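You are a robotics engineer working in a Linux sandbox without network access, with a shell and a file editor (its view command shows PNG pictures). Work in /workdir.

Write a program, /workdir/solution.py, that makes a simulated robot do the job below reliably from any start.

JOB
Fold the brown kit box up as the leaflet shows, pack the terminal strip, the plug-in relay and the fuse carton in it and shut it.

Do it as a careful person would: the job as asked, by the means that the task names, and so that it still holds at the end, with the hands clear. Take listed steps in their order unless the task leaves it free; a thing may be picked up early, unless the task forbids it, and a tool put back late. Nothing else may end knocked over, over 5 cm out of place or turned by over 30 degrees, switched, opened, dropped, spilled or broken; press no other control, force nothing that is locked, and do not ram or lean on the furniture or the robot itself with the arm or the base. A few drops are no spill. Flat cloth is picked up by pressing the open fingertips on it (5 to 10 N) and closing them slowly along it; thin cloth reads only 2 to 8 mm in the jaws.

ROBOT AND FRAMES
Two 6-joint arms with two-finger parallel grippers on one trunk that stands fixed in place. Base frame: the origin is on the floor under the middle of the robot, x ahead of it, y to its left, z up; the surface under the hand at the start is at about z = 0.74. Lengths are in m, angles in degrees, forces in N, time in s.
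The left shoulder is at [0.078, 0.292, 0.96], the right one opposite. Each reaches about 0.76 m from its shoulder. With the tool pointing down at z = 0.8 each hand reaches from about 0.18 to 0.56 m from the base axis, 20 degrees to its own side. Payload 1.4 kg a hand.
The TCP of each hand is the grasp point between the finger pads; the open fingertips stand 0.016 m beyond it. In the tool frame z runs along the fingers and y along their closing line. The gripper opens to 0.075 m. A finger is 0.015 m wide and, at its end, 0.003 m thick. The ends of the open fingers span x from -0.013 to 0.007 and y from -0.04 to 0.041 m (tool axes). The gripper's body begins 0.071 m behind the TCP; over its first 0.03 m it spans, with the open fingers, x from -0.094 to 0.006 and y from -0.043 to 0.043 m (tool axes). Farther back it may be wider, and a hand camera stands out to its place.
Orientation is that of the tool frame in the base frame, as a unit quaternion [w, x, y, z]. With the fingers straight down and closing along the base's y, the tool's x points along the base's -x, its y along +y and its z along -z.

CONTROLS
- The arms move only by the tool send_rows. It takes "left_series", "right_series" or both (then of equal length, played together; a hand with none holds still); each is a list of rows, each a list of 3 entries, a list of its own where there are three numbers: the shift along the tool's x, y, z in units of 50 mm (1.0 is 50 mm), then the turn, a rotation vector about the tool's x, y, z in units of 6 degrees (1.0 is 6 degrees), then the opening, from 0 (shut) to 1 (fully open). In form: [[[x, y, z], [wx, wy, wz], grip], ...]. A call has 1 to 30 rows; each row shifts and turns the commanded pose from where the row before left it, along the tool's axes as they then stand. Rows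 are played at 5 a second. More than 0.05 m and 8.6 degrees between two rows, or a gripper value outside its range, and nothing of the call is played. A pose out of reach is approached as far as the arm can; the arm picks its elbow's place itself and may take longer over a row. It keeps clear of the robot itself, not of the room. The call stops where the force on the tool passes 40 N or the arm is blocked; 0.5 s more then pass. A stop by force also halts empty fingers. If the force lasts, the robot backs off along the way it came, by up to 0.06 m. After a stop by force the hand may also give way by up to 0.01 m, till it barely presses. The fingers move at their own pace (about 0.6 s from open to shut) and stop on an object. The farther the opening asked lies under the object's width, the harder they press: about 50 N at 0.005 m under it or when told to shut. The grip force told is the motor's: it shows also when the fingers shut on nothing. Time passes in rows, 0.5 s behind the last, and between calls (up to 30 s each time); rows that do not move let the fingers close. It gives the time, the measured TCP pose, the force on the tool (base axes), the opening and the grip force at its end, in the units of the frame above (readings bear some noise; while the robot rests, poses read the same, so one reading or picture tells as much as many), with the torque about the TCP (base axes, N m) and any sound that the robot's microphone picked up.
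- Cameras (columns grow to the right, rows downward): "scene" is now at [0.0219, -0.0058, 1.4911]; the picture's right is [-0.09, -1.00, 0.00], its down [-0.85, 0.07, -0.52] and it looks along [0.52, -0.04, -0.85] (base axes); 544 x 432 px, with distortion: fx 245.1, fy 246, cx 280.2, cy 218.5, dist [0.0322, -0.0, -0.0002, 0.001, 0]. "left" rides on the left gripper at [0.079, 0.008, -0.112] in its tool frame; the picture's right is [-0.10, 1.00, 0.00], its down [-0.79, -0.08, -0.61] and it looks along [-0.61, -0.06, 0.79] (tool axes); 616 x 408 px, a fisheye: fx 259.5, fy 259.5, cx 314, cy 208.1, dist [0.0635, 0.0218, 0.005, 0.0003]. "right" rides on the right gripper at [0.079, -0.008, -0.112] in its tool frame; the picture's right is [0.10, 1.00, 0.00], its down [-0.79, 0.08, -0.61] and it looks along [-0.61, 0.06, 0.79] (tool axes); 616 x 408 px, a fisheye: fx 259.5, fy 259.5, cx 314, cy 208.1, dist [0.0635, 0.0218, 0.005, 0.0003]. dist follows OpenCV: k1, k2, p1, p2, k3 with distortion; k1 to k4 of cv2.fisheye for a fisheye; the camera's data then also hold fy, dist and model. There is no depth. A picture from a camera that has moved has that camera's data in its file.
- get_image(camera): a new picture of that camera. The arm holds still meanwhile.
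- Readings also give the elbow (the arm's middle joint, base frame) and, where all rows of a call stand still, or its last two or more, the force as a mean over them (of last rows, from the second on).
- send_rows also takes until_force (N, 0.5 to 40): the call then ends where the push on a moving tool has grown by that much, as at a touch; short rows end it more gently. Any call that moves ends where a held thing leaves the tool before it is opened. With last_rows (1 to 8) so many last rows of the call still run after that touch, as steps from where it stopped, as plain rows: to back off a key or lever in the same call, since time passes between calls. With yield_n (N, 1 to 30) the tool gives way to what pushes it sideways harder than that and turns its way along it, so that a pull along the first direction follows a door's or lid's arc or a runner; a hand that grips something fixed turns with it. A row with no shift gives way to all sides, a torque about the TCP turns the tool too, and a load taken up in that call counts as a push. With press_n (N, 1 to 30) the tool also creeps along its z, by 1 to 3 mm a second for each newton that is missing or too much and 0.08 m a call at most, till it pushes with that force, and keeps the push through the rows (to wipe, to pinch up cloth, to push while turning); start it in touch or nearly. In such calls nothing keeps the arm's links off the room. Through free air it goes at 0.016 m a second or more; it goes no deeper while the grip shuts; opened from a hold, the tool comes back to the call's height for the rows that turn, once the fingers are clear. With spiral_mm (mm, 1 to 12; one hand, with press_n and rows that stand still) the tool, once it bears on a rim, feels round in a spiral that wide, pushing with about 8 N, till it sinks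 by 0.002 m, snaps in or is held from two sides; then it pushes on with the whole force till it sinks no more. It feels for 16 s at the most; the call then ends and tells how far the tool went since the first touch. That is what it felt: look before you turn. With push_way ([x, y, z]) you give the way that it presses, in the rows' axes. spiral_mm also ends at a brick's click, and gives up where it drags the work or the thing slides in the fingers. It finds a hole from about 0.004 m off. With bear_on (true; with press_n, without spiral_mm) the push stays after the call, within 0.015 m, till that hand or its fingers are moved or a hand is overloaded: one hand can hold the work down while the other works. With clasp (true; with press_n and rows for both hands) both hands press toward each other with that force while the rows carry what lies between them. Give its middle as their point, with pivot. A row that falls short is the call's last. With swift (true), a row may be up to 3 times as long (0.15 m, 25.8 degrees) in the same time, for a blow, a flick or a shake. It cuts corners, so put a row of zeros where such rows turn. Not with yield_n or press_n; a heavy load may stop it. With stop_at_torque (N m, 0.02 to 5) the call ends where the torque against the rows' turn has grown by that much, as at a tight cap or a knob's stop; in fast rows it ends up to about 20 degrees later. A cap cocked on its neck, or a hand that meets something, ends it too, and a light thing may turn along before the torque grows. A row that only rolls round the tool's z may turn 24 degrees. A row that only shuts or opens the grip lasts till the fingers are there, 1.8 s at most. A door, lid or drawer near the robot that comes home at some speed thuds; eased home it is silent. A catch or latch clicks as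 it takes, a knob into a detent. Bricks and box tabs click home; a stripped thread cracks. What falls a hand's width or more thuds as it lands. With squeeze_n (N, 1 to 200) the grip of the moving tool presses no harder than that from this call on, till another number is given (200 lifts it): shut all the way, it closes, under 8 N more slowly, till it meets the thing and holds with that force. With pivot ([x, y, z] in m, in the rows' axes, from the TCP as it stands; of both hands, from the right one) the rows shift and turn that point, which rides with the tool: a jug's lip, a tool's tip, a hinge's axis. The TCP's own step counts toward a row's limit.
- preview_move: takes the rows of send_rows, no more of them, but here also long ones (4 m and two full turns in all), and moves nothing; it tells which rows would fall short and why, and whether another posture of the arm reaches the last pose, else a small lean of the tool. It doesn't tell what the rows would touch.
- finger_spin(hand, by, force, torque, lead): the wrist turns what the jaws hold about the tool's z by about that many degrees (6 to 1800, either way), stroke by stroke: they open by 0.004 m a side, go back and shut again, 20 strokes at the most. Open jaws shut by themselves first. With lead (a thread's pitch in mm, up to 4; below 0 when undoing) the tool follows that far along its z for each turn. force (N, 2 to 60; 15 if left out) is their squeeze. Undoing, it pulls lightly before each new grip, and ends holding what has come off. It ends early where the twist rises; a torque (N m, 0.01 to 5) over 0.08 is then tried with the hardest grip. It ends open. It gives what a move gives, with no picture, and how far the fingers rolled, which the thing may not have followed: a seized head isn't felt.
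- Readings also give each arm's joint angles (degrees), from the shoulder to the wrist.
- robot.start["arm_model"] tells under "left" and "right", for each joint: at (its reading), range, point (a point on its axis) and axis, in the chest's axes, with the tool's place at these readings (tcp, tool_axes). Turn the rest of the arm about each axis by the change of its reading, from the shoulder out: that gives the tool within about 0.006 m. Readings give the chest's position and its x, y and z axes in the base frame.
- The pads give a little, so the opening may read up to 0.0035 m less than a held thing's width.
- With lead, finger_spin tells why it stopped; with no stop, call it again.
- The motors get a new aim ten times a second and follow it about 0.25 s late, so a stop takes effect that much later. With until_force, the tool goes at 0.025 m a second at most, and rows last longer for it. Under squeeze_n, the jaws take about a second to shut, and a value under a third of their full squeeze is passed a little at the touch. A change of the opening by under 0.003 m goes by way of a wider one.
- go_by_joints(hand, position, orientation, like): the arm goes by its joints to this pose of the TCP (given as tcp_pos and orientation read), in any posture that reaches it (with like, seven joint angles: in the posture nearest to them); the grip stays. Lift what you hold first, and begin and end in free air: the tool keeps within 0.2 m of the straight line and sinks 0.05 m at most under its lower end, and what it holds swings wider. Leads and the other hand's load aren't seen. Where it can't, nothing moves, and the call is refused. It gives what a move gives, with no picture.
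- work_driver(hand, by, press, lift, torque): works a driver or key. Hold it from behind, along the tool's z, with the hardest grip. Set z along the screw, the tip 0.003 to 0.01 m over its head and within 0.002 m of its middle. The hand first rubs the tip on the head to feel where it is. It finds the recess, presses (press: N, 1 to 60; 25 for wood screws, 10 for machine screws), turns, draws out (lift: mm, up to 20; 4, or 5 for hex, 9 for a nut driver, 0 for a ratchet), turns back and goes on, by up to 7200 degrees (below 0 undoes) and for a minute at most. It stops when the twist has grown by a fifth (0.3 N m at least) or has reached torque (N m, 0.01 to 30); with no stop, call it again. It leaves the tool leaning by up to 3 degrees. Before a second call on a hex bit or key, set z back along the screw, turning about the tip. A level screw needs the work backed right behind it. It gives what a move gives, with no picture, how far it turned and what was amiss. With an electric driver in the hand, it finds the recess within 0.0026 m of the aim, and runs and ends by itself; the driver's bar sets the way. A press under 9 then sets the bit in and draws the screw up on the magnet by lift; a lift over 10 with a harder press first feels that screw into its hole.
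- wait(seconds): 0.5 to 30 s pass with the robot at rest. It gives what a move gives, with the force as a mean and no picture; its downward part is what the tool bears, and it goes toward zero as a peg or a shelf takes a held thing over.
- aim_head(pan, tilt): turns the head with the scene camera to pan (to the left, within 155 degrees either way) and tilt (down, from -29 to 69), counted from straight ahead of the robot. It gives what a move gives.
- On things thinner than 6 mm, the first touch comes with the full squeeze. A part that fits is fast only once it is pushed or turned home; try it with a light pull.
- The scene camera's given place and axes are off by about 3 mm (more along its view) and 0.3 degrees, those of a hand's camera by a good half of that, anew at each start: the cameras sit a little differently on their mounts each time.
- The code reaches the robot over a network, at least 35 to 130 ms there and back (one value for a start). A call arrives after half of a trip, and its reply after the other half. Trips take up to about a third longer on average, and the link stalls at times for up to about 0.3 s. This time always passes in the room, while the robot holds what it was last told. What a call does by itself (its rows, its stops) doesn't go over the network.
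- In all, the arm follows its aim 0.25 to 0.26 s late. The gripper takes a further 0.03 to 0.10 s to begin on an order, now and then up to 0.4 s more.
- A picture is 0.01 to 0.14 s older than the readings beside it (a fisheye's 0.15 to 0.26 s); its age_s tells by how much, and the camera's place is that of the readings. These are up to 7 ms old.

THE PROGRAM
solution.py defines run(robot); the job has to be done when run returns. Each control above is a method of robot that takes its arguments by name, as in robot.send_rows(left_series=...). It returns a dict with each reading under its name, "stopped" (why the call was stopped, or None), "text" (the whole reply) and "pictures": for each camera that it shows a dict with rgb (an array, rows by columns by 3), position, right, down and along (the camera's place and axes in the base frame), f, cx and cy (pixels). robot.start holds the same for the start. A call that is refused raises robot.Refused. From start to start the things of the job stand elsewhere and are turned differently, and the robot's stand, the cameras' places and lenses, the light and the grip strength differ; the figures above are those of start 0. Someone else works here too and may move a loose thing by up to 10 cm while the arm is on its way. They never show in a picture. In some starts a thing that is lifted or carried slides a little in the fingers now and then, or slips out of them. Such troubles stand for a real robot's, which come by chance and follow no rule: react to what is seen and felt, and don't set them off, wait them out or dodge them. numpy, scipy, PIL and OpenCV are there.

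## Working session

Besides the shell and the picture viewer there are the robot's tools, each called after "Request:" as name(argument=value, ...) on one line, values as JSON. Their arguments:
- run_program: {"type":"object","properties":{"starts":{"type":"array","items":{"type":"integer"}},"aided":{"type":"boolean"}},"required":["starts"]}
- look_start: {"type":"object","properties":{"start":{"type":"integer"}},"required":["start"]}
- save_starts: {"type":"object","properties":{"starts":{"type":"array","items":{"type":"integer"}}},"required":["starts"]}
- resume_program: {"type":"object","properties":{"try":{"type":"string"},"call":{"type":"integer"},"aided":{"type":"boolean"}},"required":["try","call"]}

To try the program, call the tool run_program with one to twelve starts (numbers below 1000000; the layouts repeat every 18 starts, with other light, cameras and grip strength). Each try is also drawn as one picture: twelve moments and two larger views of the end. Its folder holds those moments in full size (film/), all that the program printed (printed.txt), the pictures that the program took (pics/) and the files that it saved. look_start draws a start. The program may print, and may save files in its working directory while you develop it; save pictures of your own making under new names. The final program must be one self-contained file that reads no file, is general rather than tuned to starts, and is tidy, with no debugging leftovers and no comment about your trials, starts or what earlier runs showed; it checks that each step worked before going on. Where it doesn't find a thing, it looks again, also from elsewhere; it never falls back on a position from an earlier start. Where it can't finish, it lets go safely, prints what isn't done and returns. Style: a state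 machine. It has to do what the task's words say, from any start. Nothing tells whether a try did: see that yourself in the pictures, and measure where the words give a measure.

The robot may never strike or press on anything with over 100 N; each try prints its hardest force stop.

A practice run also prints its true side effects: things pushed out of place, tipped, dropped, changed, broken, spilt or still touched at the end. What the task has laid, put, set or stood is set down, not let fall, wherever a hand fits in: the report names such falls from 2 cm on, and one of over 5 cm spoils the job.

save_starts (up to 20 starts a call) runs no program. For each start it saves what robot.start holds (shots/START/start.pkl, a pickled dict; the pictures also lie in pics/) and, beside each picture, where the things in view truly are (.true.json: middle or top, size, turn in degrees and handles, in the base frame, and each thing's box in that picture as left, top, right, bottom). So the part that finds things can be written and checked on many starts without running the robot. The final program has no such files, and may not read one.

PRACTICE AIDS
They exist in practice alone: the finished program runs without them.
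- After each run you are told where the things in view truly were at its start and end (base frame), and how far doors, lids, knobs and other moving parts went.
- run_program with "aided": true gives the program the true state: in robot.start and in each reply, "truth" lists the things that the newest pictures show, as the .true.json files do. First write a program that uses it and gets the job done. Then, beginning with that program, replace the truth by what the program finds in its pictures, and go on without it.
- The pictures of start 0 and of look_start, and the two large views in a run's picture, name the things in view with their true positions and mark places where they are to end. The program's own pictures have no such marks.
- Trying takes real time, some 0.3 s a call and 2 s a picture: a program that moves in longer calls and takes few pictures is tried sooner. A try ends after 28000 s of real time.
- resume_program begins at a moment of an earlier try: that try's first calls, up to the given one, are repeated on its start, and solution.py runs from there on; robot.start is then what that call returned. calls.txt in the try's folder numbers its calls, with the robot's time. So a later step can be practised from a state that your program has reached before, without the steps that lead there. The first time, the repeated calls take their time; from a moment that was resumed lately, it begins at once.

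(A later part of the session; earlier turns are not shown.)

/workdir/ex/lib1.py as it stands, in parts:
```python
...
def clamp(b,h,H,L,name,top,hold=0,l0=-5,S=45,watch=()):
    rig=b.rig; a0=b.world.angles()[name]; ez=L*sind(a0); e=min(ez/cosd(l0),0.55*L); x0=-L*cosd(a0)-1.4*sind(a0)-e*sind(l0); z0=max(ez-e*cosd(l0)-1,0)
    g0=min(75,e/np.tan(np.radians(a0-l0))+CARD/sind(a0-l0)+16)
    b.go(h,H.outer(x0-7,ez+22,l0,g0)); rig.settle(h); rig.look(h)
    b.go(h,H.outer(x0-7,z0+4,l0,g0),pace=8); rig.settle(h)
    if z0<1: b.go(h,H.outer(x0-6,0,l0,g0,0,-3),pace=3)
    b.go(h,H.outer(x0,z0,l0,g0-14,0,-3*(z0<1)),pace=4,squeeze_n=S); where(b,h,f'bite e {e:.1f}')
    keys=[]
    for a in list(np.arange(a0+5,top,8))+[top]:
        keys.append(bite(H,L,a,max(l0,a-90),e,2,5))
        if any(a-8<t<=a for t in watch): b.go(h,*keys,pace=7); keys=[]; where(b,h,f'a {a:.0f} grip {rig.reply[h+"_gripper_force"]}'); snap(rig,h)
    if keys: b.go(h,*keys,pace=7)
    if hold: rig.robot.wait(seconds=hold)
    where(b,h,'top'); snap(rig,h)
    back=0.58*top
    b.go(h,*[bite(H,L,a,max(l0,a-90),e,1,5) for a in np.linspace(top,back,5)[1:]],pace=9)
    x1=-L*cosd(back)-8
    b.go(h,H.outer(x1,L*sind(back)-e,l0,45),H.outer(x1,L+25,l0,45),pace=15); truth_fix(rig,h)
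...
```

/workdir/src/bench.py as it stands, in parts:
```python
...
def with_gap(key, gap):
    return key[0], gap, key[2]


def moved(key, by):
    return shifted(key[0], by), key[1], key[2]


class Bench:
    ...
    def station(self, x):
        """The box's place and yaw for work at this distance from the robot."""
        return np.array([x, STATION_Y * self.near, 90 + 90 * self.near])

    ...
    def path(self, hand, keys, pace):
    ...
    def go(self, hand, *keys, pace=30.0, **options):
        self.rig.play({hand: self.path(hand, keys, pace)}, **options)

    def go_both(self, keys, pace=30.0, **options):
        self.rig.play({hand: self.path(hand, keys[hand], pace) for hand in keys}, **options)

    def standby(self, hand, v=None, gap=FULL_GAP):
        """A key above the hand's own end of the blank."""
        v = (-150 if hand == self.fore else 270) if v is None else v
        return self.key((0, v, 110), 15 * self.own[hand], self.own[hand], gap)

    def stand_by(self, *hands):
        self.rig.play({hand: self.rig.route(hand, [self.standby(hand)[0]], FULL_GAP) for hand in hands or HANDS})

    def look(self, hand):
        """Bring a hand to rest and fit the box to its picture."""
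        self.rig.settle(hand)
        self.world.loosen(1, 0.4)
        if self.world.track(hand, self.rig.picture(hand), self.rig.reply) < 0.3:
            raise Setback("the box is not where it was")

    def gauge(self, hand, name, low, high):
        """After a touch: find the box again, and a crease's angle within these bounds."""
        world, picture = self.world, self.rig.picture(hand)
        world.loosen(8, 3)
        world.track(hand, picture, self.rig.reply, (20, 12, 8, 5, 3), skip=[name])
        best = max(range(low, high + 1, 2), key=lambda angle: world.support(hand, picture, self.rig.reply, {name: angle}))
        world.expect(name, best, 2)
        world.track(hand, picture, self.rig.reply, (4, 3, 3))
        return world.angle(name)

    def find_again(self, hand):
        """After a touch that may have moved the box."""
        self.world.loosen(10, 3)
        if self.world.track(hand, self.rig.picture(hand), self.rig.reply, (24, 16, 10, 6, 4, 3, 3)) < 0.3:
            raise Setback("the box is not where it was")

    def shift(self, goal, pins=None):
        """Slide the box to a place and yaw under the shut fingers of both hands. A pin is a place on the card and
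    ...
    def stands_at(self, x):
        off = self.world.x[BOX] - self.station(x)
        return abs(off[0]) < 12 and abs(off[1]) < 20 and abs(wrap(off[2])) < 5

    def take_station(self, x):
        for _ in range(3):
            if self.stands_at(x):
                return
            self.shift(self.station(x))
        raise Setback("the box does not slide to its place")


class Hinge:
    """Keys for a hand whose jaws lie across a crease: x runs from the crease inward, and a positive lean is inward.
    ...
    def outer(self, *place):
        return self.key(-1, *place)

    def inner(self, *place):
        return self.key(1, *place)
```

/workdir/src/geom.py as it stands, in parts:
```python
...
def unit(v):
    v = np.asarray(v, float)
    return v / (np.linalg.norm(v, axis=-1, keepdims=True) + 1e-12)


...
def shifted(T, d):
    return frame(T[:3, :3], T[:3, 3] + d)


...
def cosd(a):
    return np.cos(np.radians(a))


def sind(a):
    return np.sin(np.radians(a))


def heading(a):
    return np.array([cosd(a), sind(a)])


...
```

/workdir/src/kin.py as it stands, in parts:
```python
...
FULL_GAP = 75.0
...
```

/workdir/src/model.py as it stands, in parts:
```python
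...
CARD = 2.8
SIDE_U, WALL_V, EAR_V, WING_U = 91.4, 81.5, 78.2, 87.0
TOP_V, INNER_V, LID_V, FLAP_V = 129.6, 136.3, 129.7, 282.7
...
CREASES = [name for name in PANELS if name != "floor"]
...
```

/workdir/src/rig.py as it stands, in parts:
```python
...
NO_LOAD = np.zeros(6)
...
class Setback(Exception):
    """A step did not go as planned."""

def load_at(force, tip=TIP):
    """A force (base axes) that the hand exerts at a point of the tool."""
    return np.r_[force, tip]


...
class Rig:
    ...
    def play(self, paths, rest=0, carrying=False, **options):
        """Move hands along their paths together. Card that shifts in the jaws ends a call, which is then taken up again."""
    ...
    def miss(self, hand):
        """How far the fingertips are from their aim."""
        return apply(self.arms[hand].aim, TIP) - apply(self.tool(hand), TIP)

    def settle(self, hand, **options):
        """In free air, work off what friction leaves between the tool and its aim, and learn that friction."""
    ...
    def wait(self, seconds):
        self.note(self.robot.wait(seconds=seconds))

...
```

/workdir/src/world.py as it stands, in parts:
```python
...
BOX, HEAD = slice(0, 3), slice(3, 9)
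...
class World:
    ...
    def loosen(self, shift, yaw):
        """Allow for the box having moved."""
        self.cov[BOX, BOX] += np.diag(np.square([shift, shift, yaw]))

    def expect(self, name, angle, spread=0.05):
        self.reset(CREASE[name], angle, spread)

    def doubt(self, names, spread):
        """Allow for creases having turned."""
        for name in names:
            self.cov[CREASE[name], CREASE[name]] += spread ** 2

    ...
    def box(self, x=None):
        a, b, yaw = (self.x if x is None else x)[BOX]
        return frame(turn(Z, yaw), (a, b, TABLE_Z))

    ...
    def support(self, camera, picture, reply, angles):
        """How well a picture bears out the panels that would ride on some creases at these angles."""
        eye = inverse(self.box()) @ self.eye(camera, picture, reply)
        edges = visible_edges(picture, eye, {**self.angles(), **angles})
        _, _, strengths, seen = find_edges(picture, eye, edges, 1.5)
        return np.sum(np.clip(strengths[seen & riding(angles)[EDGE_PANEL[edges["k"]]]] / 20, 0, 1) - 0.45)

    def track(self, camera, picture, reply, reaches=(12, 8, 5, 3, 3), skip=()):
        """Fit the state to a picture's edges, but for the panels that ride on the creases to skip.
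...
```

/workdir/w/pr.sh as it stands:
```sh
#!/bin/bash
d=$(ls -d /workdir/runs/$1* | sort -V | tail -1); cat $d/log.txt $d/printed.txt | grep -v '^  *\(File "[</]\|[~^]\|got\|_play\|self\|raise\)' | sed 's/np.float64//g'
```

```bash
cd /workdir; tail -12 runs/047*/solution.py | cut -c1-260; w/pr.sh 047 | cut -c1-150 | grep -v "tip" | head -60; w/pr.sh 048 | cut -c1-150; tail -3 runs/048*/calls.txt | cut -c1-200
```

```text
def run(rig,w):
    b=Bench(rig); h,o=b.fore,b.aft
    side=lambda s: fold(b,h,(s*SIDE_U,-30),s,48,('side',s*b.near),88.5,86.4)
    def front():
        for i in range(3):
            an=w.angles(); a=an['top']+an['inner']+an['front']
            if a>11: break
            prise(b,h,Hinge(b,(18,-INNER_V+3),V,A,0),49.2,a,leans=(38,42),S=(10,8))
    stages(rig,[('at-1',None),('side-1',lambda:side(-1)),('side1',lambda:side(1)),('mid',lambda:shift(b,380,50,vs=(-30,206))),('fears',lambda:ears(b,-1)),('bears',lambda:ears(b,1)),('fprise',front),('fraise',lambda:raise_front(b)),('froll',lambda:roll_front(b)

RESUME='eJy8vHk4113f/mvWoBIqQwpNphTKFJ9ligwJFUVCyDxmylCmzFNlylAiU0KG0OCzlBBFpFKmFA0os2hid33e3+c59u/Z9+/ez28fz7H7477u+7rcrm8ta63zfZ6vcwUxJd+PpaN+BSYJx9K7JOmIxTJ62NsmBSbFMll6OJ9J+ufvMznZnPak/hurlauzs6WLdVLsehcvZ7ezEuZWrh42Es5eTp72lh4elmeTYtnMPWysXF3OeHp4WXkmXU6K
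RESUME_AT='at-1'
#55  left truth ([0.353, 0.051, 0.741], 180.0, 0) {'s-': 10.6}
#57  left truth ([0.352, 0.051, 0.741], 180.0, 0) {'s-': 10.6}
#67  left truth ([0.354, 0.051, 0.741], 180.0, 0) {'s-': 54.6}
#69  left truth ([0.354, 0.051, 0.741], 180.0, 0) {'s-': 23.7}
#79  left truth ([0.401, 0.051, 0.741], 178.0, 0) {'s-': 148.1, 'fe-': -27.8, 'be-': -28.1}
#82  left truth ([0.401, 0.05, 0.741], 179.0, 0) {'s-': 88.5, 'fe-': -13.3, 'be-': -13.5}
== checkpoint side-1 at call 85
#96  left truth ([0.401, 0.05, 0.741], 179.0, 0) {'s+': 39.0, 's-': 88.4, 'fe-': -13.3}
#98  left truth ([0.402, 0.05, 0.742], 179.0, 0) {'s+': 14.9, 's-': 88.4}
#113  left truth ([0.401, 0.05, 0.741], 179.0, 0) {'s+': 60.3, 's-': 88.4, 'fe-': -13.3}
#115  left truth ([0.402, 0.05, 0.741], 179.0, 0) {'s+': 26.6, 's-': 88.3}
#126  left truth ([0.409, 0.044, 0.741], 179.0, 0) {'s+': 119.8, 's-': 87.9, 'fe-': -13.2}
#129  left truth ([0.407, 0.048, 0.741], 179.0, 0) {'s+': 70.8, 's-': 87.9}
asked 151.54761904761907 25.263478558065486 5.9 [-4.0, -1.6, 18.2]
#142  left truth ([0.407, 0.049, 0.741], 179.0, 0) {'s+': 146.4, 'fe+': -27.9, 'be+': -27.9, 's-': 87.8, 'fe-': -13.1}
#144  left truth ([0.408, 0.049, 0.742], 179.0, 0) {'s+': 87.4, 'fe+': -11.6, 'be+': -11.6, 's-': 87.8, 'fe-': -13.1}
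== checkpoint side1 at call 147
#154  left truth ([0.385, 0.05, 0.742], 180.0, 0) {'s+': 87.2, 'fe+': -11.6, 's-': 87.8, 'fe-': -13.1}
== checkpoint mid at call 156
#167  left truth ([0.383, 0.048, 0.741], -179.0, 0) {'be+': -11.6, 's-': 88.1, 'fe-': 130.7, 'be-': -13.4}
#172  left truth ([0.383, 0.048, 0.741], -179.0, 0) {'be+': -11.6, 's-': 86.9, 'fe-': 79.0, 'be-': -13.4}
#183  left truth ([0.382, 0.048, 0.741], -179.0, 0) {'s+': 89.1, 'fe+': 139.2, 'be+': -11.6, 'fe-': 79.0, 'be-': -13.3}
#188  left truth ([0.382, 0.048, 0.741], -179.0, 0) {'s+': 87.7, 'fe+': 83.2, 'be+': -11.6, 'be-': -13.3}
== checkpoint fears at call 192
#204  right truth ([0.379, 0.049, 0.741], 179.0, 0) {'s+': 87.6, 'fe+': 83.1, 's-': 85.8, 'fe-': 78.9, 'be-': 129.3}
#209  right truth ([0.378, 0.05, 0.742], 179.0, 0) {'s+': 87.6, 'fe+': 83.1, 's-': 84.3, 'fe-': 78.9, 'be-': 77.9}
#218  right truth ([0.374, 0.05, 0.741], 178.0, 0) {'s+': 88.6, 'fe+': 83.0, 'be+': 140.4, 's-': 84.3, 'fe-': 78.8, 'be-': 77.8}
#223  right truth ([0.375, 0.05, 0.742], 178.0, 0) {'s+': 87.9, 'fe+': 83.0, 'be+': 83.9, 's-': 84.3, 'fe-': 78.8, 'be-': 77.8}
== checkpoint bears at call 227
#237  left truth ([0.375, 0.053, 0.742], 178.0, 0) {'top': 38.8, 'inner': 13.5, 's+': 87.9, 'fe+': 82.9, 's-': 84.3, 'fe-': 78.8}
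#239  left truth ([0.375, 0.052, 0.742], 178.0, 0) {'top': 14.5, 'inner': -1.1, 's+': 87.9, 'fe+': 82.9, 's-': 84.3, 'fe-': 78.8}
== checkpoint fprise at call 241
#253  left truth ([0.375, 0.052, 0.741], 178.0, 0) {'front': 13.2, 'top': 40.8, 'inner': 13.5, 's+': 87.8, 'fe+': 82.9, 'be+': 83.8, 's-': 84.3, 'fe-'
#256  left truth ([0.375, 0.052, 0.741], 178.0, 0) {'front': 57.7, 'top': 30.0, 'inner': 6.0, 's+': 85.8, 'fe+': 85.1, 'be+': 83.8, 's-': 81.7, 'fe-':
#259  left truth ([0.375, 0.052, 0.741], 178.0, 0) {'front': 90.1, 'top': 22.1, 'inner': 2.1, 's+': 85.2, 'fe+': 90.4, 'be+': 83.8, 's-': 81.7, 'fe-':
#261  left truth ([0.375, 0.052, 0.741], 178.0, 0) {'front': 90.6, 'top': 21.9, 'inner': 2.1, 's+': 85.2, 'fe+': 91.0, 'be+': 83.8, 's-': 81.7, 'fe-':
#267  left truth ([0.375, 0.052, 0.741], 178.0, 0) {'front': 50.5, 'top': 19.6, 'inner': 2.6, 's+': 85.2, 'fe+': 83.3, 'be+': 83.8, 's-': 81.7, 'fe-':
== checkpoint fraise at call 269
#281  left truth ([0.375, 0.052, 0.741], 178.0, 0) {'front': 86.6, 'top': 24.0, 'inner': 4.1, 's+': 84.1, 'fe+': 89.1, 'be+': 83.7, 's-': 81.1, 'fe-':
#283  left truth ([0.375, 0.052, 0.741], 178.0, 0) {'front': 91.2, 'top': 59.7, 'inner': 25.1, 's+': 83.9, 'fe+': 99.6, 'be+': 83.7, 's-': 83.9, 'fe-'
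#285  left truth ([0.375, 0.052, 0.741], 178.0, 0) {'front': 87.5, 'top': 88.6, 'inner': 47.8, 's+': 88.9, 'fe+': 89.4, 'be+': 83.7, 's-': 88.9, 'fe-'
#287  left truth ([0.375, 0.052, 0.741], 178.0, 0) {'front': 88.6, 'top': 96.9, 'inner': 59.1, 's+': 90.0, 'fe+': 89.5, 'be+': 83.7, 's-': 90.0, 'fe-'
#289  left truth ([0.375, 0.052, 0.741], 177.0, 0) {'front': 90.0, 'top': 69.4, 'inner': 110.7, 's+': 89.4, 'fe+': 89.6, 'be+': 83.7, 's-': 89.8, 'fe-
#291  left truth ([0.375, 0.052, 0.741], 177.0, 0) {'front': 90.0, 'top': 69.4, 'inner': 110.7, 's+': 89.4, 'fe+': 89.6, 'be+': 83.7, 's-': 89.8, 'fe-
#293  left truth ([0.375, 0.052, 0.741], 177.0, 0) {'front': 88.0, 'top': 68.7, 'inner': 90.7, 's+': 89.4, 'fe+': 89.5, 'be+': 83.7, 's-': 89.8, 'fe-'
#296  left truth ([0.375, 0.052, 0.741], 177.0, 0) {'front': 52.3, 'top': 49.8, 'inner': 62.0, 's+': 87.7, 'fe+': 85.6, 'be+': 83.7, 's-': 88.4, 'fe-'
== checkpoint froll at call 298
#276 roll left tip [ 12.3 -74.3  85.9] off [ 0.3  0.2 -0.2] gap 50.1 q [  6  31 114  31  48   6]
#277 roll left tip [ 12.4 -50.3  58.5] off [ 0.4 -1.5  2.9] gap 42.6 q [ 15  32 112  29  62  16]
#278 roll left tip [ 14.5 -49.5  28.4] off [ 2.5  0.4 -7.4] gap 36.7 q [ 25  37 104  37  84  24]
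#279 roll left tip [ 13.3 -57.9  17.7] off [ 1.3  0.1 -3.1] gap 25.5 q [ 27  39 102  38  88  26]
#280 roll left tip [ 13.3 -72.6  18.8] off [1.3 0.9 3.4] gap 8.4 q [ 26  39 103  37  87  25]
== checkpoint squeezed at call 280
#281 S 28 27.2 left tip [ 14.2 -71.9  16.2] off [2.2 1.6 1.2] gap 8.7 q [ 26  39 103  37  88  25]
#282  left truth ([0.375, 0.052, 0.741], 177.0, 0) {'front': 89.9, 'top': 71.6, 'inner': 108.6, 's+': 89.4, 'fe+': 89.6, 'be+': 83.7, 's-': 89.9, 'fe-
#283 S 20 21.0 left tip [ 13.5 -74.   15.8] off [ 1.5 -0.5  0.8] gap 9.0 q [ 26  39 103  37  88  25]
#284  left truth ([0.375, 0.052, 0.741], 177.0, 0) {'front': 89.8, 'top': 74.6, 'inner': 105.6, 's+': 89.4, 'fe+': 89.6, 'be+': 83.7, 's-': 89.9, 'fe-
   !! call 285 heard: click, click
   !! call 285 heard click, click
#285 S 14 15.7 left tip [ 13.3 -74.   15.1] off [ 1.3 -0.5  0.1] gap 9.0 q [ 26  39 103  37  88  25]
#286  left truth ([0.375, 0.052, 0.741], 177.0, 0) {'front': 89.6, 'top': 80.2, 'inner': 100.2, 's+': 89.4, 'fe+': 89.6, 'be+': 83.7, 's-': 89.9, 'fe-
#287 S 10 10.7 left tip [ 13.2 -73.9  14.1] off [ 1.2 -0.4 -0.9] gap 9.2 q [ 26  39 104  36  88  25]
#288  left truth ([0.375, 0.052, 0.741], 177.0, 0) {'front': 89.6, 'top': 80.3, 'inner': 100.2, 's+': 89.4, 'fe+': 89.6, 'be+': 83.7, 's-': 89.8, 'fe-
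#291  left truth ([0.375, 0.052, 0.741], 177.0, 0) {'front': 89.5, 'top': 79.6, 'inner': 99.4, 's+': 89.4, 'fe+': 89.6, 'be+': 83.7, 's-': 89.8, 'fe-'
#294  left truth ([0.375, 0.052, 0.741], 177.0, 0) {'front': 89.5, 'top': 79.6, 'inner': 99.4, 's+': 89.4, 'fe+': 89.6, 'be+': 83.7, 's-': 89.8, 'fe-'
== checkpoint froll at call 296
294 527.6 s get_image
295 528.8 s wait
296 528.9 s get_image
```

```bash
cd /workdir; cat > src/fold.py <<'P'
# ---------------------------------------------------------------- folding the blank

FRONT_CREASES = ("front", "top", "inner")
FAR_X, MIDDLE_X, CLAMP_X = 352.0, 380.0, 400.0


def peak_for(rest):
    """How far a crease has to be bent for it to spring back to an angle."""
    return (rest + 5.4) / 0.63


def rest_after(peak):
    return 0.63 * peak - 5.4


def inner_crease(front, top):
    """Where the inner wall's crease lies (x, z), counted from the front wall's crease."""
    return np.array([-48.1 * cosd(front) - 6.7 * cosd(front + top), 48.1 * sind(front) + 6.7 * sind(front + top)])


class Folder:
    """The folds that turn the blank into a tray with a creased lid."""

    def __init__(self, bench):
        self.bench, self.rig, self.world = bench, bench.rig, bench.world
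        self.fore, self.aft = bench.fore, bench.aft

    def prise(self, hand, hinge, length, angle, leans=None):
        """Lift a flat panel's edge: one finger pins the card inside the crease, the other draws the edge in as the hand leans."""
        go, rig = self.bench.go, self.rig
        edge, height = length * cosd(angle), length * sind(angle)
        x = 70 - edge
        squeeze = 11 if leans or height > 4 else 13
        leans = leans or ((5, 13, 20, 26, 31) if height > 4 else (4, 10, 16, 21))

        def key(lean, gap, push=2, share=0.0):
            pose, _, load = hinge.inner(min(x, gap + 2 - edge), CARD, lean, gap, push, -23)
            return pose, 0.0 if push else gap, load * [1, 1, 1, 1, 1 - 2 * share, 1]

        go(hand, hinge.inner(x - 2, height + 28, -4, FULL_GAP))
        self.bench.look(hand)
        go(hand, hinge.inner(x + 1, 9, -4, FULL_GAP), pace=8)
        rig.settle(hand)
        go(hand, hinge.inner(x, 2, -4, FULL_GAP), key(-4, FULL_GAP, 0, 0.2), pace=3)
        rig.arms[hand].gap = 0.0
        go(hand, key(-3, 68, share=0.2), rest=3, squeeze_n=squeeze)
        span = rig.gap(hand)
        for i, lean in enumerate(leans):
            before = rig.gap(hand)
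            go(hand, key(lean, span), pace=2, squeeze_n=squeeze - (0.5 * (i + 1) if i else 0))
            if rig.gap(hand) < before - 10:
                break
        rig.arms[hand].gap = rig.gap(hand)
        go(hand, hinge.inner(x, CARD, lean / 2, FULL_GAP, 0, -23), hinge.inner(x, CARD, 0, FULL_GAP),
           hinge.inner(x - 3, 60, -4, FULL_GAP), pace=12)

    def take_edge(self, hand, hinge, length, angle, crease=(0, 0)):
        """Put the jaws round a raised edge. Gives the hand's lean and the depth of the bite."""
        lean = np.clip(angle - 33, -20, -4)
        height = crease[1] + length * sind(angle)
        depth = min(height / cosd(lean), 0.55 * length)
        x = crease[0] - length * cosd(angle) - 1.4 * sind(angle) - depth * sind(lean)
        z = max(height - depth * cosd(lean) - 1, 0)
        gap = min(FULL_GAP, (depth * cosd(angle - lean) + CARD) / sind(angle - lean) + 18)
        down = -3 if z < 1 else 0
        self.bench.go(hand, hinge.outer(x - 8, height + 24, lean, gap))
        self.bench.look(hand)
        self.bench.go(hand, hinge.outer(x - 8, z + 4, lean, gap), pace=8)
        self.rig.settle(hand)
        self.bench.go(hand, hinge.outer(x - 7, z, lean, gap, 0, down), hinge.outer(x, z, lean, gap - 14, 0, down), pace=4, squeeze_n=50)
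        return lean, depth

    @staticmethod
    def bite(hinge, length, grip, angle, down=2, push=0, crease=(0, 0)):
        """The key at which the jaws hold a panel's edge at an angle."""
        lean, depth = max(grip[0], angle - 90), grip[1]
        x = crease[0] - length * cosd(angle) - 1.4 * sind(angle) - depth * sind(lean)
        z = crease[1] + 0.4 + length * sind(angle) - 1.4 * cosd(angle) - depth * cosd(lean)
        gap = min(FULL_GAP, (depth * cosd(angle - lean) + CARD) / sind(angle - lean))
        return with_gap(hinge.outer(x, max(z, 0), lean, gap, push, -down), max(gap - 6, 0))

    def clamp(self, hand, hinge, length, angle, peak, drag=0.0):
        """Bend a panel over in the jaws, as far as their bite allows. On the way the box is pushed off, to make room for the hand."""
        grip = self.take_edge(hand, hinge, length, angle)
        depth = grip[1]
        peak = peak if depth > 16.5 else min(peak, 110, 30 + 4.5 * depth)
        drag = drag * X * (peak > 120)
        way = [*np.arange(angle + 5, peak, 8), peak]
        self.bench.go(hand, *[moved(self.bite(hinge, length, grip, a), drag * np.clip((a - 85) / 40, 0, 1)) for a in way], pace=6, rest=1)
        self.world.x[BOX] += drag
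        self.rig.wait(15 if peak > 120 else 3)
        back = 0.63 * peak
        self.bench.go(hand, *[self.bite(hinge, length, grip, a, 1) for a in np.linspace(peak, back, 7)[1:]], pace=9)
        lean, x = max(grip[0], back - 90), -(length - depth) * cosd(back) - 12 - depth * max(cosd(back), 0)
        self.bench.go(hand, hinge.outer(x, length * sind(back) - depth, lean, 45), hinge.outer(x, length + 25, lean, 45), pace=12)
        return peak

    def stroke(self, hand, hinge, length, angle, peak):
        """Bend a standing panel over with one finger, while the other pins the card inside the crease."""
        x = min(length + 7, 68 - length * cosd(angle))

        def key(a):
            lean = -2 + 35 * np.clip((a - angle) / max(85 - angle, 40), 0, 1)
            face = np.arange(0, length + 0.1, 0.25)[:, None] * [-cosd(a), sind(a)] + 1.4 * np.array([-sind(a), 1 - cosd(a)])
            face -= [x, CARD + 3 * sind(lean)]
            span = (face @ [-cosd(lean), sind(lean)])[face @ [sind(lean), cosd(lean)] >= 0].max()
            return hinge.inner(x, CARD, lean, min(FULL_GAP, span - 1.5 * (a - angle) / (peak - angle)), 3 * min(1, (a - angle) / 40), -21)

        go = self.bench.go
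        go(hand, hinge.inner(x, length * sind(angle) + 22, -2, FULL_GAP))
        self.bench.look(hand)
        go(hand, hinge.inner(x, 9, -2, FULL_GAP), pace=12)
        self.rig.settle(hand)
        go(hand, hinge.inner(x, 2, -2, FULL_GAP), hinge.inner(x, CARD, -2, FULL_GAP, 0, -21), pace=3)
        go(hand, *map(key, np.linspace(angle, peak, 12)), pace=1, rest=2, squeeze_n=200)
        self.rig.wait(15)
        go(hand, hinge.inner(x, CARD, 20, FULL_GAP, 0, -13), hinge.inner(x, CARD, 5, FULL_GAP), hinge.inner(x, length + 25, 0, FULL_GAP), pace=8)

    def raise_pair(self, hand, kind, crease, length, goal, least):
        """Stand up the side walls or the lid's wings: the far one, then the near one."""
        bench, world = self.bench, self.world
        for s in (-1, 1):
            name, peak = (kind, s * bench.near), peak_for(goal)
            hinge = lambda tilt: Hinge(bench, (s * crease[0], crease[1]), -s * A, bench.own[hand], tilt)
            for _ in attempts(10, f"a {kind} does not stay up"):
                angle = world.angle(name)
                if angle > least:
                    break
                if s > 0 or length * sind(angle) < 12:
                    bench.take_station(bench.outer_x if s > 0 else FAR_X)
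                if length * sind(angle) < 12:
                    self.prise(hand, hinge(0), length, angle)
                    bench.gauge(hand, {name: (max(angle - 4, 0), 46)})
                    continue
                if s > 0 and angle > 62:
                    self.stroke(hand, hinge(16), length, angle, peak + 2.5)
                    bent = peak
                else:
                    bent = self.clamp(hand, hinge(20), length, angle, 122 if s > 0 else peak, (s < 0) * max(CLAMP_X - world.x[0], 0))
                if kind == "side" and bent > 130:
                    for end in ("front ear", "back ear"):
                        world.expect((end, name[1]), -12, 4)
                bench.gauge(hand, {name: (angle - 4, 104)})
                if world.angle(name) > 78:
                    peak = min(peak + (goal - world.angle(name)) / 0.63, peak_for(goal) + 10)
        bench.stand_by(hand)

    def sides(self):
        self.raise_pair(self.fore, "side", (SIDE_U, -30), 48, 88.5, 84)

    def wings(self):
        self.raise_pair(self.aft, "wing", (WING_U, 220), 40, 92.5, 88.5)

    def ear(self, hand, s, end, peak):
        """Take an ear between the jaws from above and swing it round its upright crease."""
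        bench, name = self.bench, ("front ear" if end < 0 else "back ear", s * self.bench.near)
        angle, out = self.world.angle(name), 38 / np.tan(np.radians(self.world.angle(("side", name[1]))))
        first, back = max(25 if s > 0 else 0, angle), rest_after(peak) + 2
        way = lambda a: np.array([-s * sind(a), end * cosd(a)])

        def key(a, gap, z=31, out=0.0, turned=None, push=0.0):
            place = np.array([s * (SIDE_U + out), end * EAR_V]) + (42 if s < 0 else 32) * way(a)
            return bench.key((*place, z), (0, 0), -s * way(a if turned is None else turned), gap, force=(*(push * way(a + 90)), 0))

        bench.go(hand, key(angle, 36, 72, out, first))
        bench.look(hand)
        bench.go(hand, key(angle, 36, 31, out, first), pace=15)
        bench.go(hand, key(first, 0, 31, out / 2), rest=2, squeeze_n=50)
        bench.go(hand, *[key(a, 0, push=0.8 * a / peak) for a in [*np.arange(first + 15, peak - 5, 15), peak]], pace=10)
        self.rig.wait(15)
        bench.go(hand, *[key(a, 0) for a in np.linspace(peak, back, 4)[1:]], pace=12)
        bench.go(hand, key(back, 30), rest=1)
        bench.go(hand, key(back, 30, 75))
        bench.gauge(hand, {name: (min(angle, 60), 112)})

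    def ears(self, end, peak, least):
        """Fold in the two ears at the front (-1) or the back (1), while the other hand holds the box."""
        bench, kind = self.bench, "front ear" if end < 0 else "back ear"
        hand, other = (self.fore, self.aft)[::-end]
        todo = [s for s in (-1, 1) if self.world.angle((kind, s * bench.near)) < least]
        if not todo:
            return
        bench.take_station(MIDDLE_X if self.world.angle(("wing", bench.near)) < 45 else bench.outer_x)
        bench.go(hand, bench.standby(hand, end * 210, 30))
        if self.world.angle("front") < 45:
            hold = Hold(bench, other, (0, -end * 108, CARD), 28 * bench.own[other], A, 18)
        else:
            hold = Hold(bench, other, (0, -77, 50), -42 * V, A, 13)
        for s in todo:
            for attempt in attempts(3, "an ear does not stay in"):
                self.ear(hand, s, end, peak + 3 * attempt)
                if self.world.angle((kind, s * bench.near)) >= least:
                    break
        bench.go(hand, bench.standby(hand))
        hold.lift()
        bench.stand_by(other)

    def pitch(self):
        """The inner wall's angle to the floor."""
        return sum(map(self.world.angle, FRONT_CREASES))

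    def hold_floor(self):
        return Hold(self.bench, self.aft, (20, 60, CARD), 38 * V, A, 19)

    def raise_front(self):
        """Prise up the inner wall's edge, and draw the front wall upright by it."""
        bench, world, hand = self.bench, self.world, self.fore
        bench.take_station(MIDDLE_X)
        for _ in attempts(5, "the inner wall's edge does not lift"):
            if self.pitch() > 11:
                break
            self.prise(hand, Hinge(bench, (18, 3 - INNER_V), V, A), 49.2, self.pitch(), (5, 13, 20, 26, 32, 38))
            bench.gauge(hand, {"top": (0, 34)}, loose=["inner"])
        hold, hinge, pitch = self.hold_floor(), Hinge(bench, (14, -WALL_V), V, A), self.pitch()
        grip = self.take_edge(hand, hinge, 46.2, pitch, inner_crease(world.angle("front"), world.angle("top")))
        key = lambda front, p, push, down=0: self.bite(hinge, 46.2, grip, p, down, push, inner_crease(front, 0.7 * (p - front)))
        for pull, stages in ((2, [(2, pitch + 8, 0, 1), (6, pitch + 18, 0, 1), (14, 45, 0.5), (24, 58, 1)]),
                             (3, [(38, 70, 1.8), (54, 82, 2.8), (68, 92, 3.6)]), (4, [(80, 102, 4.2), (91, 113, 4.8, 1)])):
            hold.brace(-pull)
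            bench.go(hand, *[key(*stage) for stage in stages if stage[1] > pitch and stage[0] > world.angle("front") - 6], pace=7)
        self.rig.wait(30)
        hold.brace(-3)
        last = key(55, 72, 0)
        bench.go(hand, key(80, 97, 4), key(68, 85, 2), last, pace=9)
        bench.go(hand, with_gap(last, 40), rest=1)
        bench.go(hand, (shifted(last[0], 40 * Z), 40, NO_LOAD))
        hold.lift()
        world.expect("inner", 3, 3)
        bench.gauge(hand, {"front": (0, 64), "top": (20, 20)})

    def roll_front(self):
        """Roll the inner wall over the ears and squeeze it home, till its tabs click into the floor."""
        bench, world, hand = self.bench, self.world, self.fore
        bench.take_station(MIDDLE_X)
        hold, hinge = self.hold_floor(), Hinge(bench, (12, -WALL_V), V, A)

        def key(front, p, lean, push, down, off=0):
            """The inner finger on the inner wall's back."""
            x, z = (inner_crease(front, min(0.65 * (p - front), 100)) + [0, 1.4] + 33 * np.array([-cosd(p), sind(p)])
                    - (1.4 + off) * np.array([sind(p), cosd(p)]))
            return hinge.inner(x, z, lean, 50 if p < 165 else (x + 1.4 + 35 * cosd(front)) / cosd(lean), push, -down)

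        front, pitch = world.angle("front"), self.pitch()
        near = key(front, pitch, -40, 0, 0, 18)
        bench.go(hand, moved(near, 40 * Z - 30 * world.box()[:3, 1]), near)
        bench.look(hand)
        hold.brace(-2)
        bench.go(hand, key(front, pitch, -40, 0, 0, 3), key(front + 8, pitch + 12, -40, 0.6, 0), pace=6)
        for stages in ([(70, 100, -40, 1.2, 0), (78, 120, -40, 1.6, 1)], [(81, 145, -40, 1.6, 2.5), (82, 165, -36, 1.3, 4.5), (83, 180, -26, 1, 6)],
                       [(84, 195, -14, 0.5, 8), (85, 210, -5, 0, 8)], [(87, 225, 0, 0, 8), (89, 240, 0, 0, 6)]):
            bench.go(hand, *[key(*stage) for stage in stages if stage[1] > pitch + 15], pace=6, rest=1)
        bench.go(hand, key(90, 255, 0, 0, 4), with_gap(key(90, 270, 0, 0, 2), 0), pace=6, rest=1)
        clicks = self.rig.clicks
        for squeeze in (28, 20, 14, 10, 7):
            bench.go(hand, with_gap(hinge.inner(8, 15, 0, 9, 0, -18), 0), rest=4, squeeze_n=squeeze)
            if self.rig.clicks >= clicks + 2:
                break
        bench.go(hand, hinge.inner(8, 15, 0, 9))
        bench.go(hand, hinge.inner(20, 16, 0, 36), rest=2)
        locked = self.rig.clicks >= clicks + 2
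        bench.go(hand, *([] if locked else [hinge.inner(45, 50, 0, 75)]), hinge.inner(20, 100, 0, 36 if locked else 75))
        hold.lift()
        for s in (1, -1):
            world.expect(("side", s), 89.5 if locked else 88, 0.3 if locked else 1.5)
            world.expect(("front ear", s), 89.6 if locked else 85, 0.3 if locked else 3)
        for name, angle in zip(FRONT_CREASES, (89.5, 80, 99) if locked else (52, 50, 62)):
            world.expect(name, angle, 0.3 if locked else 8)
        bench.find_again(hand)

    def front(self):
        for _ in attempts(5, "the front wall does not lock"):
            if self.pitch() > 255:
                break
            if self.world.angle("front") < 35:
                self.raise_front()
            else:
                self.roll_front()
        self.bench.stand_by()

    def flap(self):
        hinge = Hinge(self.bench, (10, FLAP_V), -V, A)
        for _ in attempts(7, "the flap does not stay up"):
            angle = self.world.angle("flap")
            if angle > 46:
                break
            self.bench.take_station(self.bench.outer_x)
            if 39 * sind(angle) < 12:
                self.prise(self.aft, hinge, 39, angle)
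            else:
                self.clamp(self.aft, hinge, 39, angle, 98)
            self.bench.gauge(self.aft, {"flap": (max(angle - 4, 0), 70)})
        self.bench.stand_by(self.aft)


P
cat > src/close.py <<'P'
# ---------------------------------------------------------------- raising the back wall and shutting the lid

def lid_point(back, lid, along, out=0.0, flap=None, along_flap=0.0):
    """A point (v, z) on or off the outer face of the lid, or of its flap."""
    pitch = back + lid
    point = np.array([WALL_V, 1.4]) + 48.2 * heading(back) + along * heading(pitch)
    if flap is not None:
        pitch += flap
        point += along_flap * heading(pitch)
    return point + (1.4 + out) * heading(pitch - 90)


class Closer:
    """The folds of the back wall and the lid."""

    def __init__(self, bench):
        self.bench, self.rig, self.world = bench, bench.rig, bench.world
        self.fore, self.aft = bench.fore, bench.aft

    def pitch(self):
        """The lid's angle to the floor: 180 when it is shut."""
        return self.world.angle("back") + self.world.angle("lid")

    def touch(self, a, point, pitch, lean, force=(0, 0)):
        """The key for shut fingertips against a face that runs through a point (v, z) at a pitch."""
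        normal = heading(pitch - 90)
        v, z = point + 3 * normal * abs(normal @ [-cosd(lean), sind(lean)])
        return self.bench.key((a, v, z - 3 * sind(lean)), (0, lean), A, force=(0, *force))

    def on_lid(self, back, lid, along, push=0.0, out=0.0, forward=0.0):
        """The key for the aft hand on the lid's outer face."""
        pitch = back + lid
        lean = np.clip(50 + (110 - pitch) / 8, 46, 56)
        return self.touch(25, lid_point(back, lid, along, out), pitch, lean, push * heading(pitch + 90) - [forward, 0])

    def hold_front(self):
        """The fore hand holds the front wall down, low enough for the lid to swing over it."""
        self.bench.go(self.fore, self.bench.key((20, -110, 120), -20 * V, unit(A + V), 50))
        return Hold(self.bench, self.fore, (20, -72, 50), -30 * V, V, 12, gap=50, rise=35)

    def leave_front(self, hold):
        key = lambda v, z: self.bench.key((20, v, z), -30 * V, V, 50)
        hold.lift(1)
        self.bench.go(self.fore, key(-80, 62), key(-125, 75), self.bench.key((20, -160, 130), -25 * V, unit(2 * A + V), 60), pace=15)

    def back_wall(self):
        """Scoop up the lid by its flap and swing it over, till the back wall stands against its ears."""
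        bench, hand, flap = self.bench, self.aft, self.world.angle("flap")
        bench.take_station(bench.outer_x)
        hold = self.hold_front()

        def key(pitch, out=0.0):
            point = lid_point(0.57 * pitch, 0.43 * pitch, 153, out, flap, 14 + pitch / 30 if pitch else 12)
            return self.touch(25, point, pitch + flap, 56 - pitch / 10, 0.7 * min(pitch / 40, 1) * heading(pitch + 105))

        bench.go(hand, bench.key((25, 345, 70), 30 * V, A))
        bench.look(hand)
        bench.go(hand, bench.key((25, 316, 9), 56 * V, A))
        self.rig.settle(hand)
        bench.go(hand, key(0, 2), *map(key, range(4, 53, 8)), pace=12)
        hold.brace(0.5)
        bench.go(hand, *map(key, range(60, 111, 10)), pace=14)
        self.rig.wait(15)
        bench.go(hand, *map(key, range(100, 49, -10)), key(44, 14), self.on_lid(34, 14, 215, out=50), pace=25)
        self.world.expect("lid", 1, 3)
        self.world.doubt(["flap"], 3)
        bench.gauge(hand, {"back": (0, 70)})
        self.leave_front(hold)
        if self.world.angle("back") < 25:
            raise Setback("the back wall has not come up")

    def swing_over(self):
        """Push the back wall upright and the lid over, till the wings are in the box. The aft hand stays on the lid."""
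        bench, hand = self.bench, self.aft
        back, lid = self.world.angle("back"), self.world.angle("lid")
        hold = self.hold_front() if back + lid < 100 else None
        bench.go(hand, self.on_lid(back, lid, 215, out=50), self.on_lid(back, lid, 150, out=50), self.on_lid(back, lid, 40, out=40))
        self.rig.settle(hand)
        stages = [(back + 12, lid + 1, 0.8), (62, 4, 1.4), (78, 7, 2), (90, 12, 2.6)]
        bench.go(hand, self.on_lid(back, lid, 32, out=3), *[self.on_lid(min(b, 90), max(l, lid), 32, push) for b, l, push in stages if b >= back + 12], pace=6)
        if hold:
            hold.brace(1)
        bench.go(hand, self.on_lid(90, max(46, lid), 32, 3.2, forward=0.5), self.on_lid(90, max(56, lid), 32, 3.8, forward=1), pace=3)
        self.rig.wait(8)
        if hold:
            self.leave_front(hold)
        self.world.expect("back", 90.5, 0.5)
        bench.go(self.fore, bench.key((10, -160, 150), -20 * V, A))
        bench.gauge(self.fore, {"lid": (20, 76)}, loose=["flap"])
        if self.world.angle("lid") < 40:
            raise Setback("the wings do not go into the box")

    def tuck(self):
        """The fore hand bends the flap in over the front wall, and the aft hand presses the lid down behind it."""
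        bench, rig, fore, aft = self.bench, self.rig, self.fore, self.aft
        top = lambda lid, push=1, out=0: self.touch(10, lid_point(90, lid, 128, out), 90 + lid, -20, (0, -push))
        shove = lambda v, z, push=0.0, lift=0.0: bench.key((10, v, z), -9 * V, A, force=(0, push, lift))
        press = lambda lid, push, forward=0: self.on_lid(90, lid, 62, push, forward=forward)
        lid = self.world.angle("lid")
        bench.go(fore, bench.key((10, -110, 185), -20 * V, A), top(lid, 0, 16))
        rig.settle(fore)
        bench.go(fore, *map(top, np.linspace(lid, 75, 5)), pace=7)
        bench.go(aft, self.on_lid(90, 73, 62, out=10), pace=8)
        rig.settle(aft)
        bench.go(aft, press(72, 2.4), pace=3)
        bench.go(fore, top(72, 0, 16), shove(-115, 105), shove(-112, 62))
        rig.settle(fore)
        self.world.expect("lid", 73, 3)
        bench.find_again(fore)
        bench.go_both({fore: [shove(-99, 62), shove(-72, 62, 4.2, 0.5)], aft: [press(72, 2.6), press(70, 3.4, 1)]}, pace=2.5, rest=1)
        push = bench.insist(fore, lambda push: shove(-72, 62, push, 0.5), Y, 4.2, 0.2, 7, 1.5)
        bench.go_both({fore: [shove(-72, 56, push, 1.5)], aft: [press(81, 7, 1)]}, pace=1, rest=1)
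        weight = bench.insist(aft, lambda push: press(83, push, 1), -Z, 7, 0.7, 22, 1.0)
        if bench.lag(aft, -Z) > 3:
            raise Setback("the flap does not go in")
        bench.go_both({fore: [shove(-73, 60), shove(-76, 90), shove(-110, 120)], aft: [press(84, min(weight, 7))]}, pace=6)
        self.world.expect("back", 88, 2)
        self.world.expect("lid", 85, 3)
        bench.gauge(fore, {"flap": (10, 110)})
        if self.world.angle("flap") < 75:
            raise Setback("the flap is outside the box")

    def press_flush(self):
        """With one finger on the front wall as a stop, the other presses the lid level with it."""
        bench, hand = self.bench, self.fore
        key = lambda z, push=0: bench.key((10, -78, z), 4 * V, A, 16, -V, -push * Z)
        bench.go(hand, key(85))
        self.rig.settle(hand)
        bench.go(hand, key(66), key(58, 3), key(51, 10), pace=3, rest=2)
        self.rig.wait(5)
        if self.rig.arms[self.aft].load[:3].any():
            bench.go(self.aft, self.on_lid(90, 88, 62), self.on_lid(90, 88, 40, out=60))
        bench.go(hand, key(52), key(70), key(110), pace=8)

    def inspect(self):
        """With the hands off the box: whether the lid stays shut."""
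        self.bench.stand_by()
        self.rig.wait(10)
        self.world.expect("back", 88, 2)
        self.world.expect("flap", 85, 15)
        self.bench.gauge(self.fore, {"lid": (30, 100)})
        return self.pitch() > 174

    def shut(self):
        self.swing_over()
        self.tuck()
        self.press_flush()


P
python3 - <<'P'
s=open('/workdir/src/bench.py').read()
a=s.index('    def gauge(');b=s.index('    def find_again')
s=s[:a]+'''    def gauge(self, hand, bounds, loose=()):
        """After a touch: find the box again, and the angles of some creases within their bounds."""
        world, picture = self.world, self.rig.picture(hand)
        world.loosen(8, 3)
        world.track(hand, picture, self.rig.reply, (20, 12, 8, 5, 3), skip=[*bounds, *loose])
        guesses = [dict(zip(bounds, angles)) for angles in product(*[np.arange(low, high + 1, 2) for low, high in bounds.values()])]
        for name, angle in max(guesses, key=lambda guess: world.support(hand, picture, self.rig.reply, guess)).items():
            world.expect(name, angle, 2)
        world.doubt(loose, 3)
        if world.track(hand, picture, self.rig.reply, (4, 3, 3)) < 0.3:
            raise Setback("the box is not where it was")

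'''+s[b:]
s=s.replace('''    def standby(''','''    def lag(self, hand, way):
        """How far the fingertips are short of their aim along a way."""
        return self.rig.miss(hand) @ self.world.box()[:3, :3] @ (self.mirror * way)

    def insist(self, hand, key, way, force, gain, most, within):
        """Push harder along a way until the fingertips are at their aim. Gives the force that it took."""
        for _ in range(6):
            lag = self.lag(hand, way)
            if lag < within or force >= most:
                break
            force = min(force + gain * lag, most)
            self.go(hand, key(force), rest=1)
        return force

    def standby(''')
s=s.replace('''        self.rig.play({hand: self.path(hand, keys, pace)}, **options)
''','''        if keys:
            self.rig.play({hand: self.path(hand, keys, pace)}, **options)
''')
s=s.replace('''        for _ in range(3):
            if self.stands_at(x):
                return
            self.shift(self.station(x))
        raise Setback("the box does not slide to its place")
''','''        for _ in attempts(4, "the box does not slide to its place"):
            if self.stands_at(x):
                break
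            self.shift(self.station(x))
''')
s=s.rstrip()+'''


class Hold:
    """One hand pressed down on the box, which it keeps in place while the other works."""

    def __init__(self, bench, hand, tip, lean, camera, weight, gap=0.0, rise=None):
        self.bench, self.hand = bench, hand
        key = lambda up, force=0: bench.key(tip + up * Z, lean, camera, gap, force=-force * Z)
        bench.go(hand, key(rise or 90 - tip[2]))
        bench.look(hand)
        bench.go(hand, key(7), pace=20)
        bench.rig.settle(hand)
        self.key = key(0, weight)
        bench.go(hand, key(-0.5), self.key, pace=3.5)

    def brace(self, push):
        """Push along v as well, against what the other hand does."""
        pose, gap, load = self.key
        self.bench.go(self.hand, (pose, gap, load + load_at(push * self.bench.world.box()[:3, 1], np.zeros(3))))

    def lift(self, height=90):
        pose, gap, _ = self.key
        self.bench.go(self.hand, (pose, gap, NO_LOAD), (shifted(pose, height * Z), gap, NO_LOAD))


'''
open('/workdir/src/bench.py','w').write(s)
s=open('/workdir/src/rig.py').read()
s=s.replace('''def load_at(''','''def attempts(count, trouble):
    """Rounds for a loop that is left as soon as its step has worked."""
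    yield from range(count)
    raise Setback(trouble)


def load_at(''')
open('/workdir/src/rig.py','w').write(s)
s=open('/workdir/src/world.py').read()
s=s.replace('''        """Allow for the box having moved."""
        self.cov[BOX, BOX] += np.diag(np.square([shift, shift, yaw]))
''','''        """Allow for the box having moved, and for its bent creases having crept."""
        self.cov[BOX, BOX] += np.diag(np.square([shift, shift, yaw]))
        self.doubt([name for name in CREASES if abs(self.angle(name)) > 5], 0.3 + 0.25 * yaw)
''')
open('/workdir/src/world.py','w').write(s)
P
```

```text
(no output)
```

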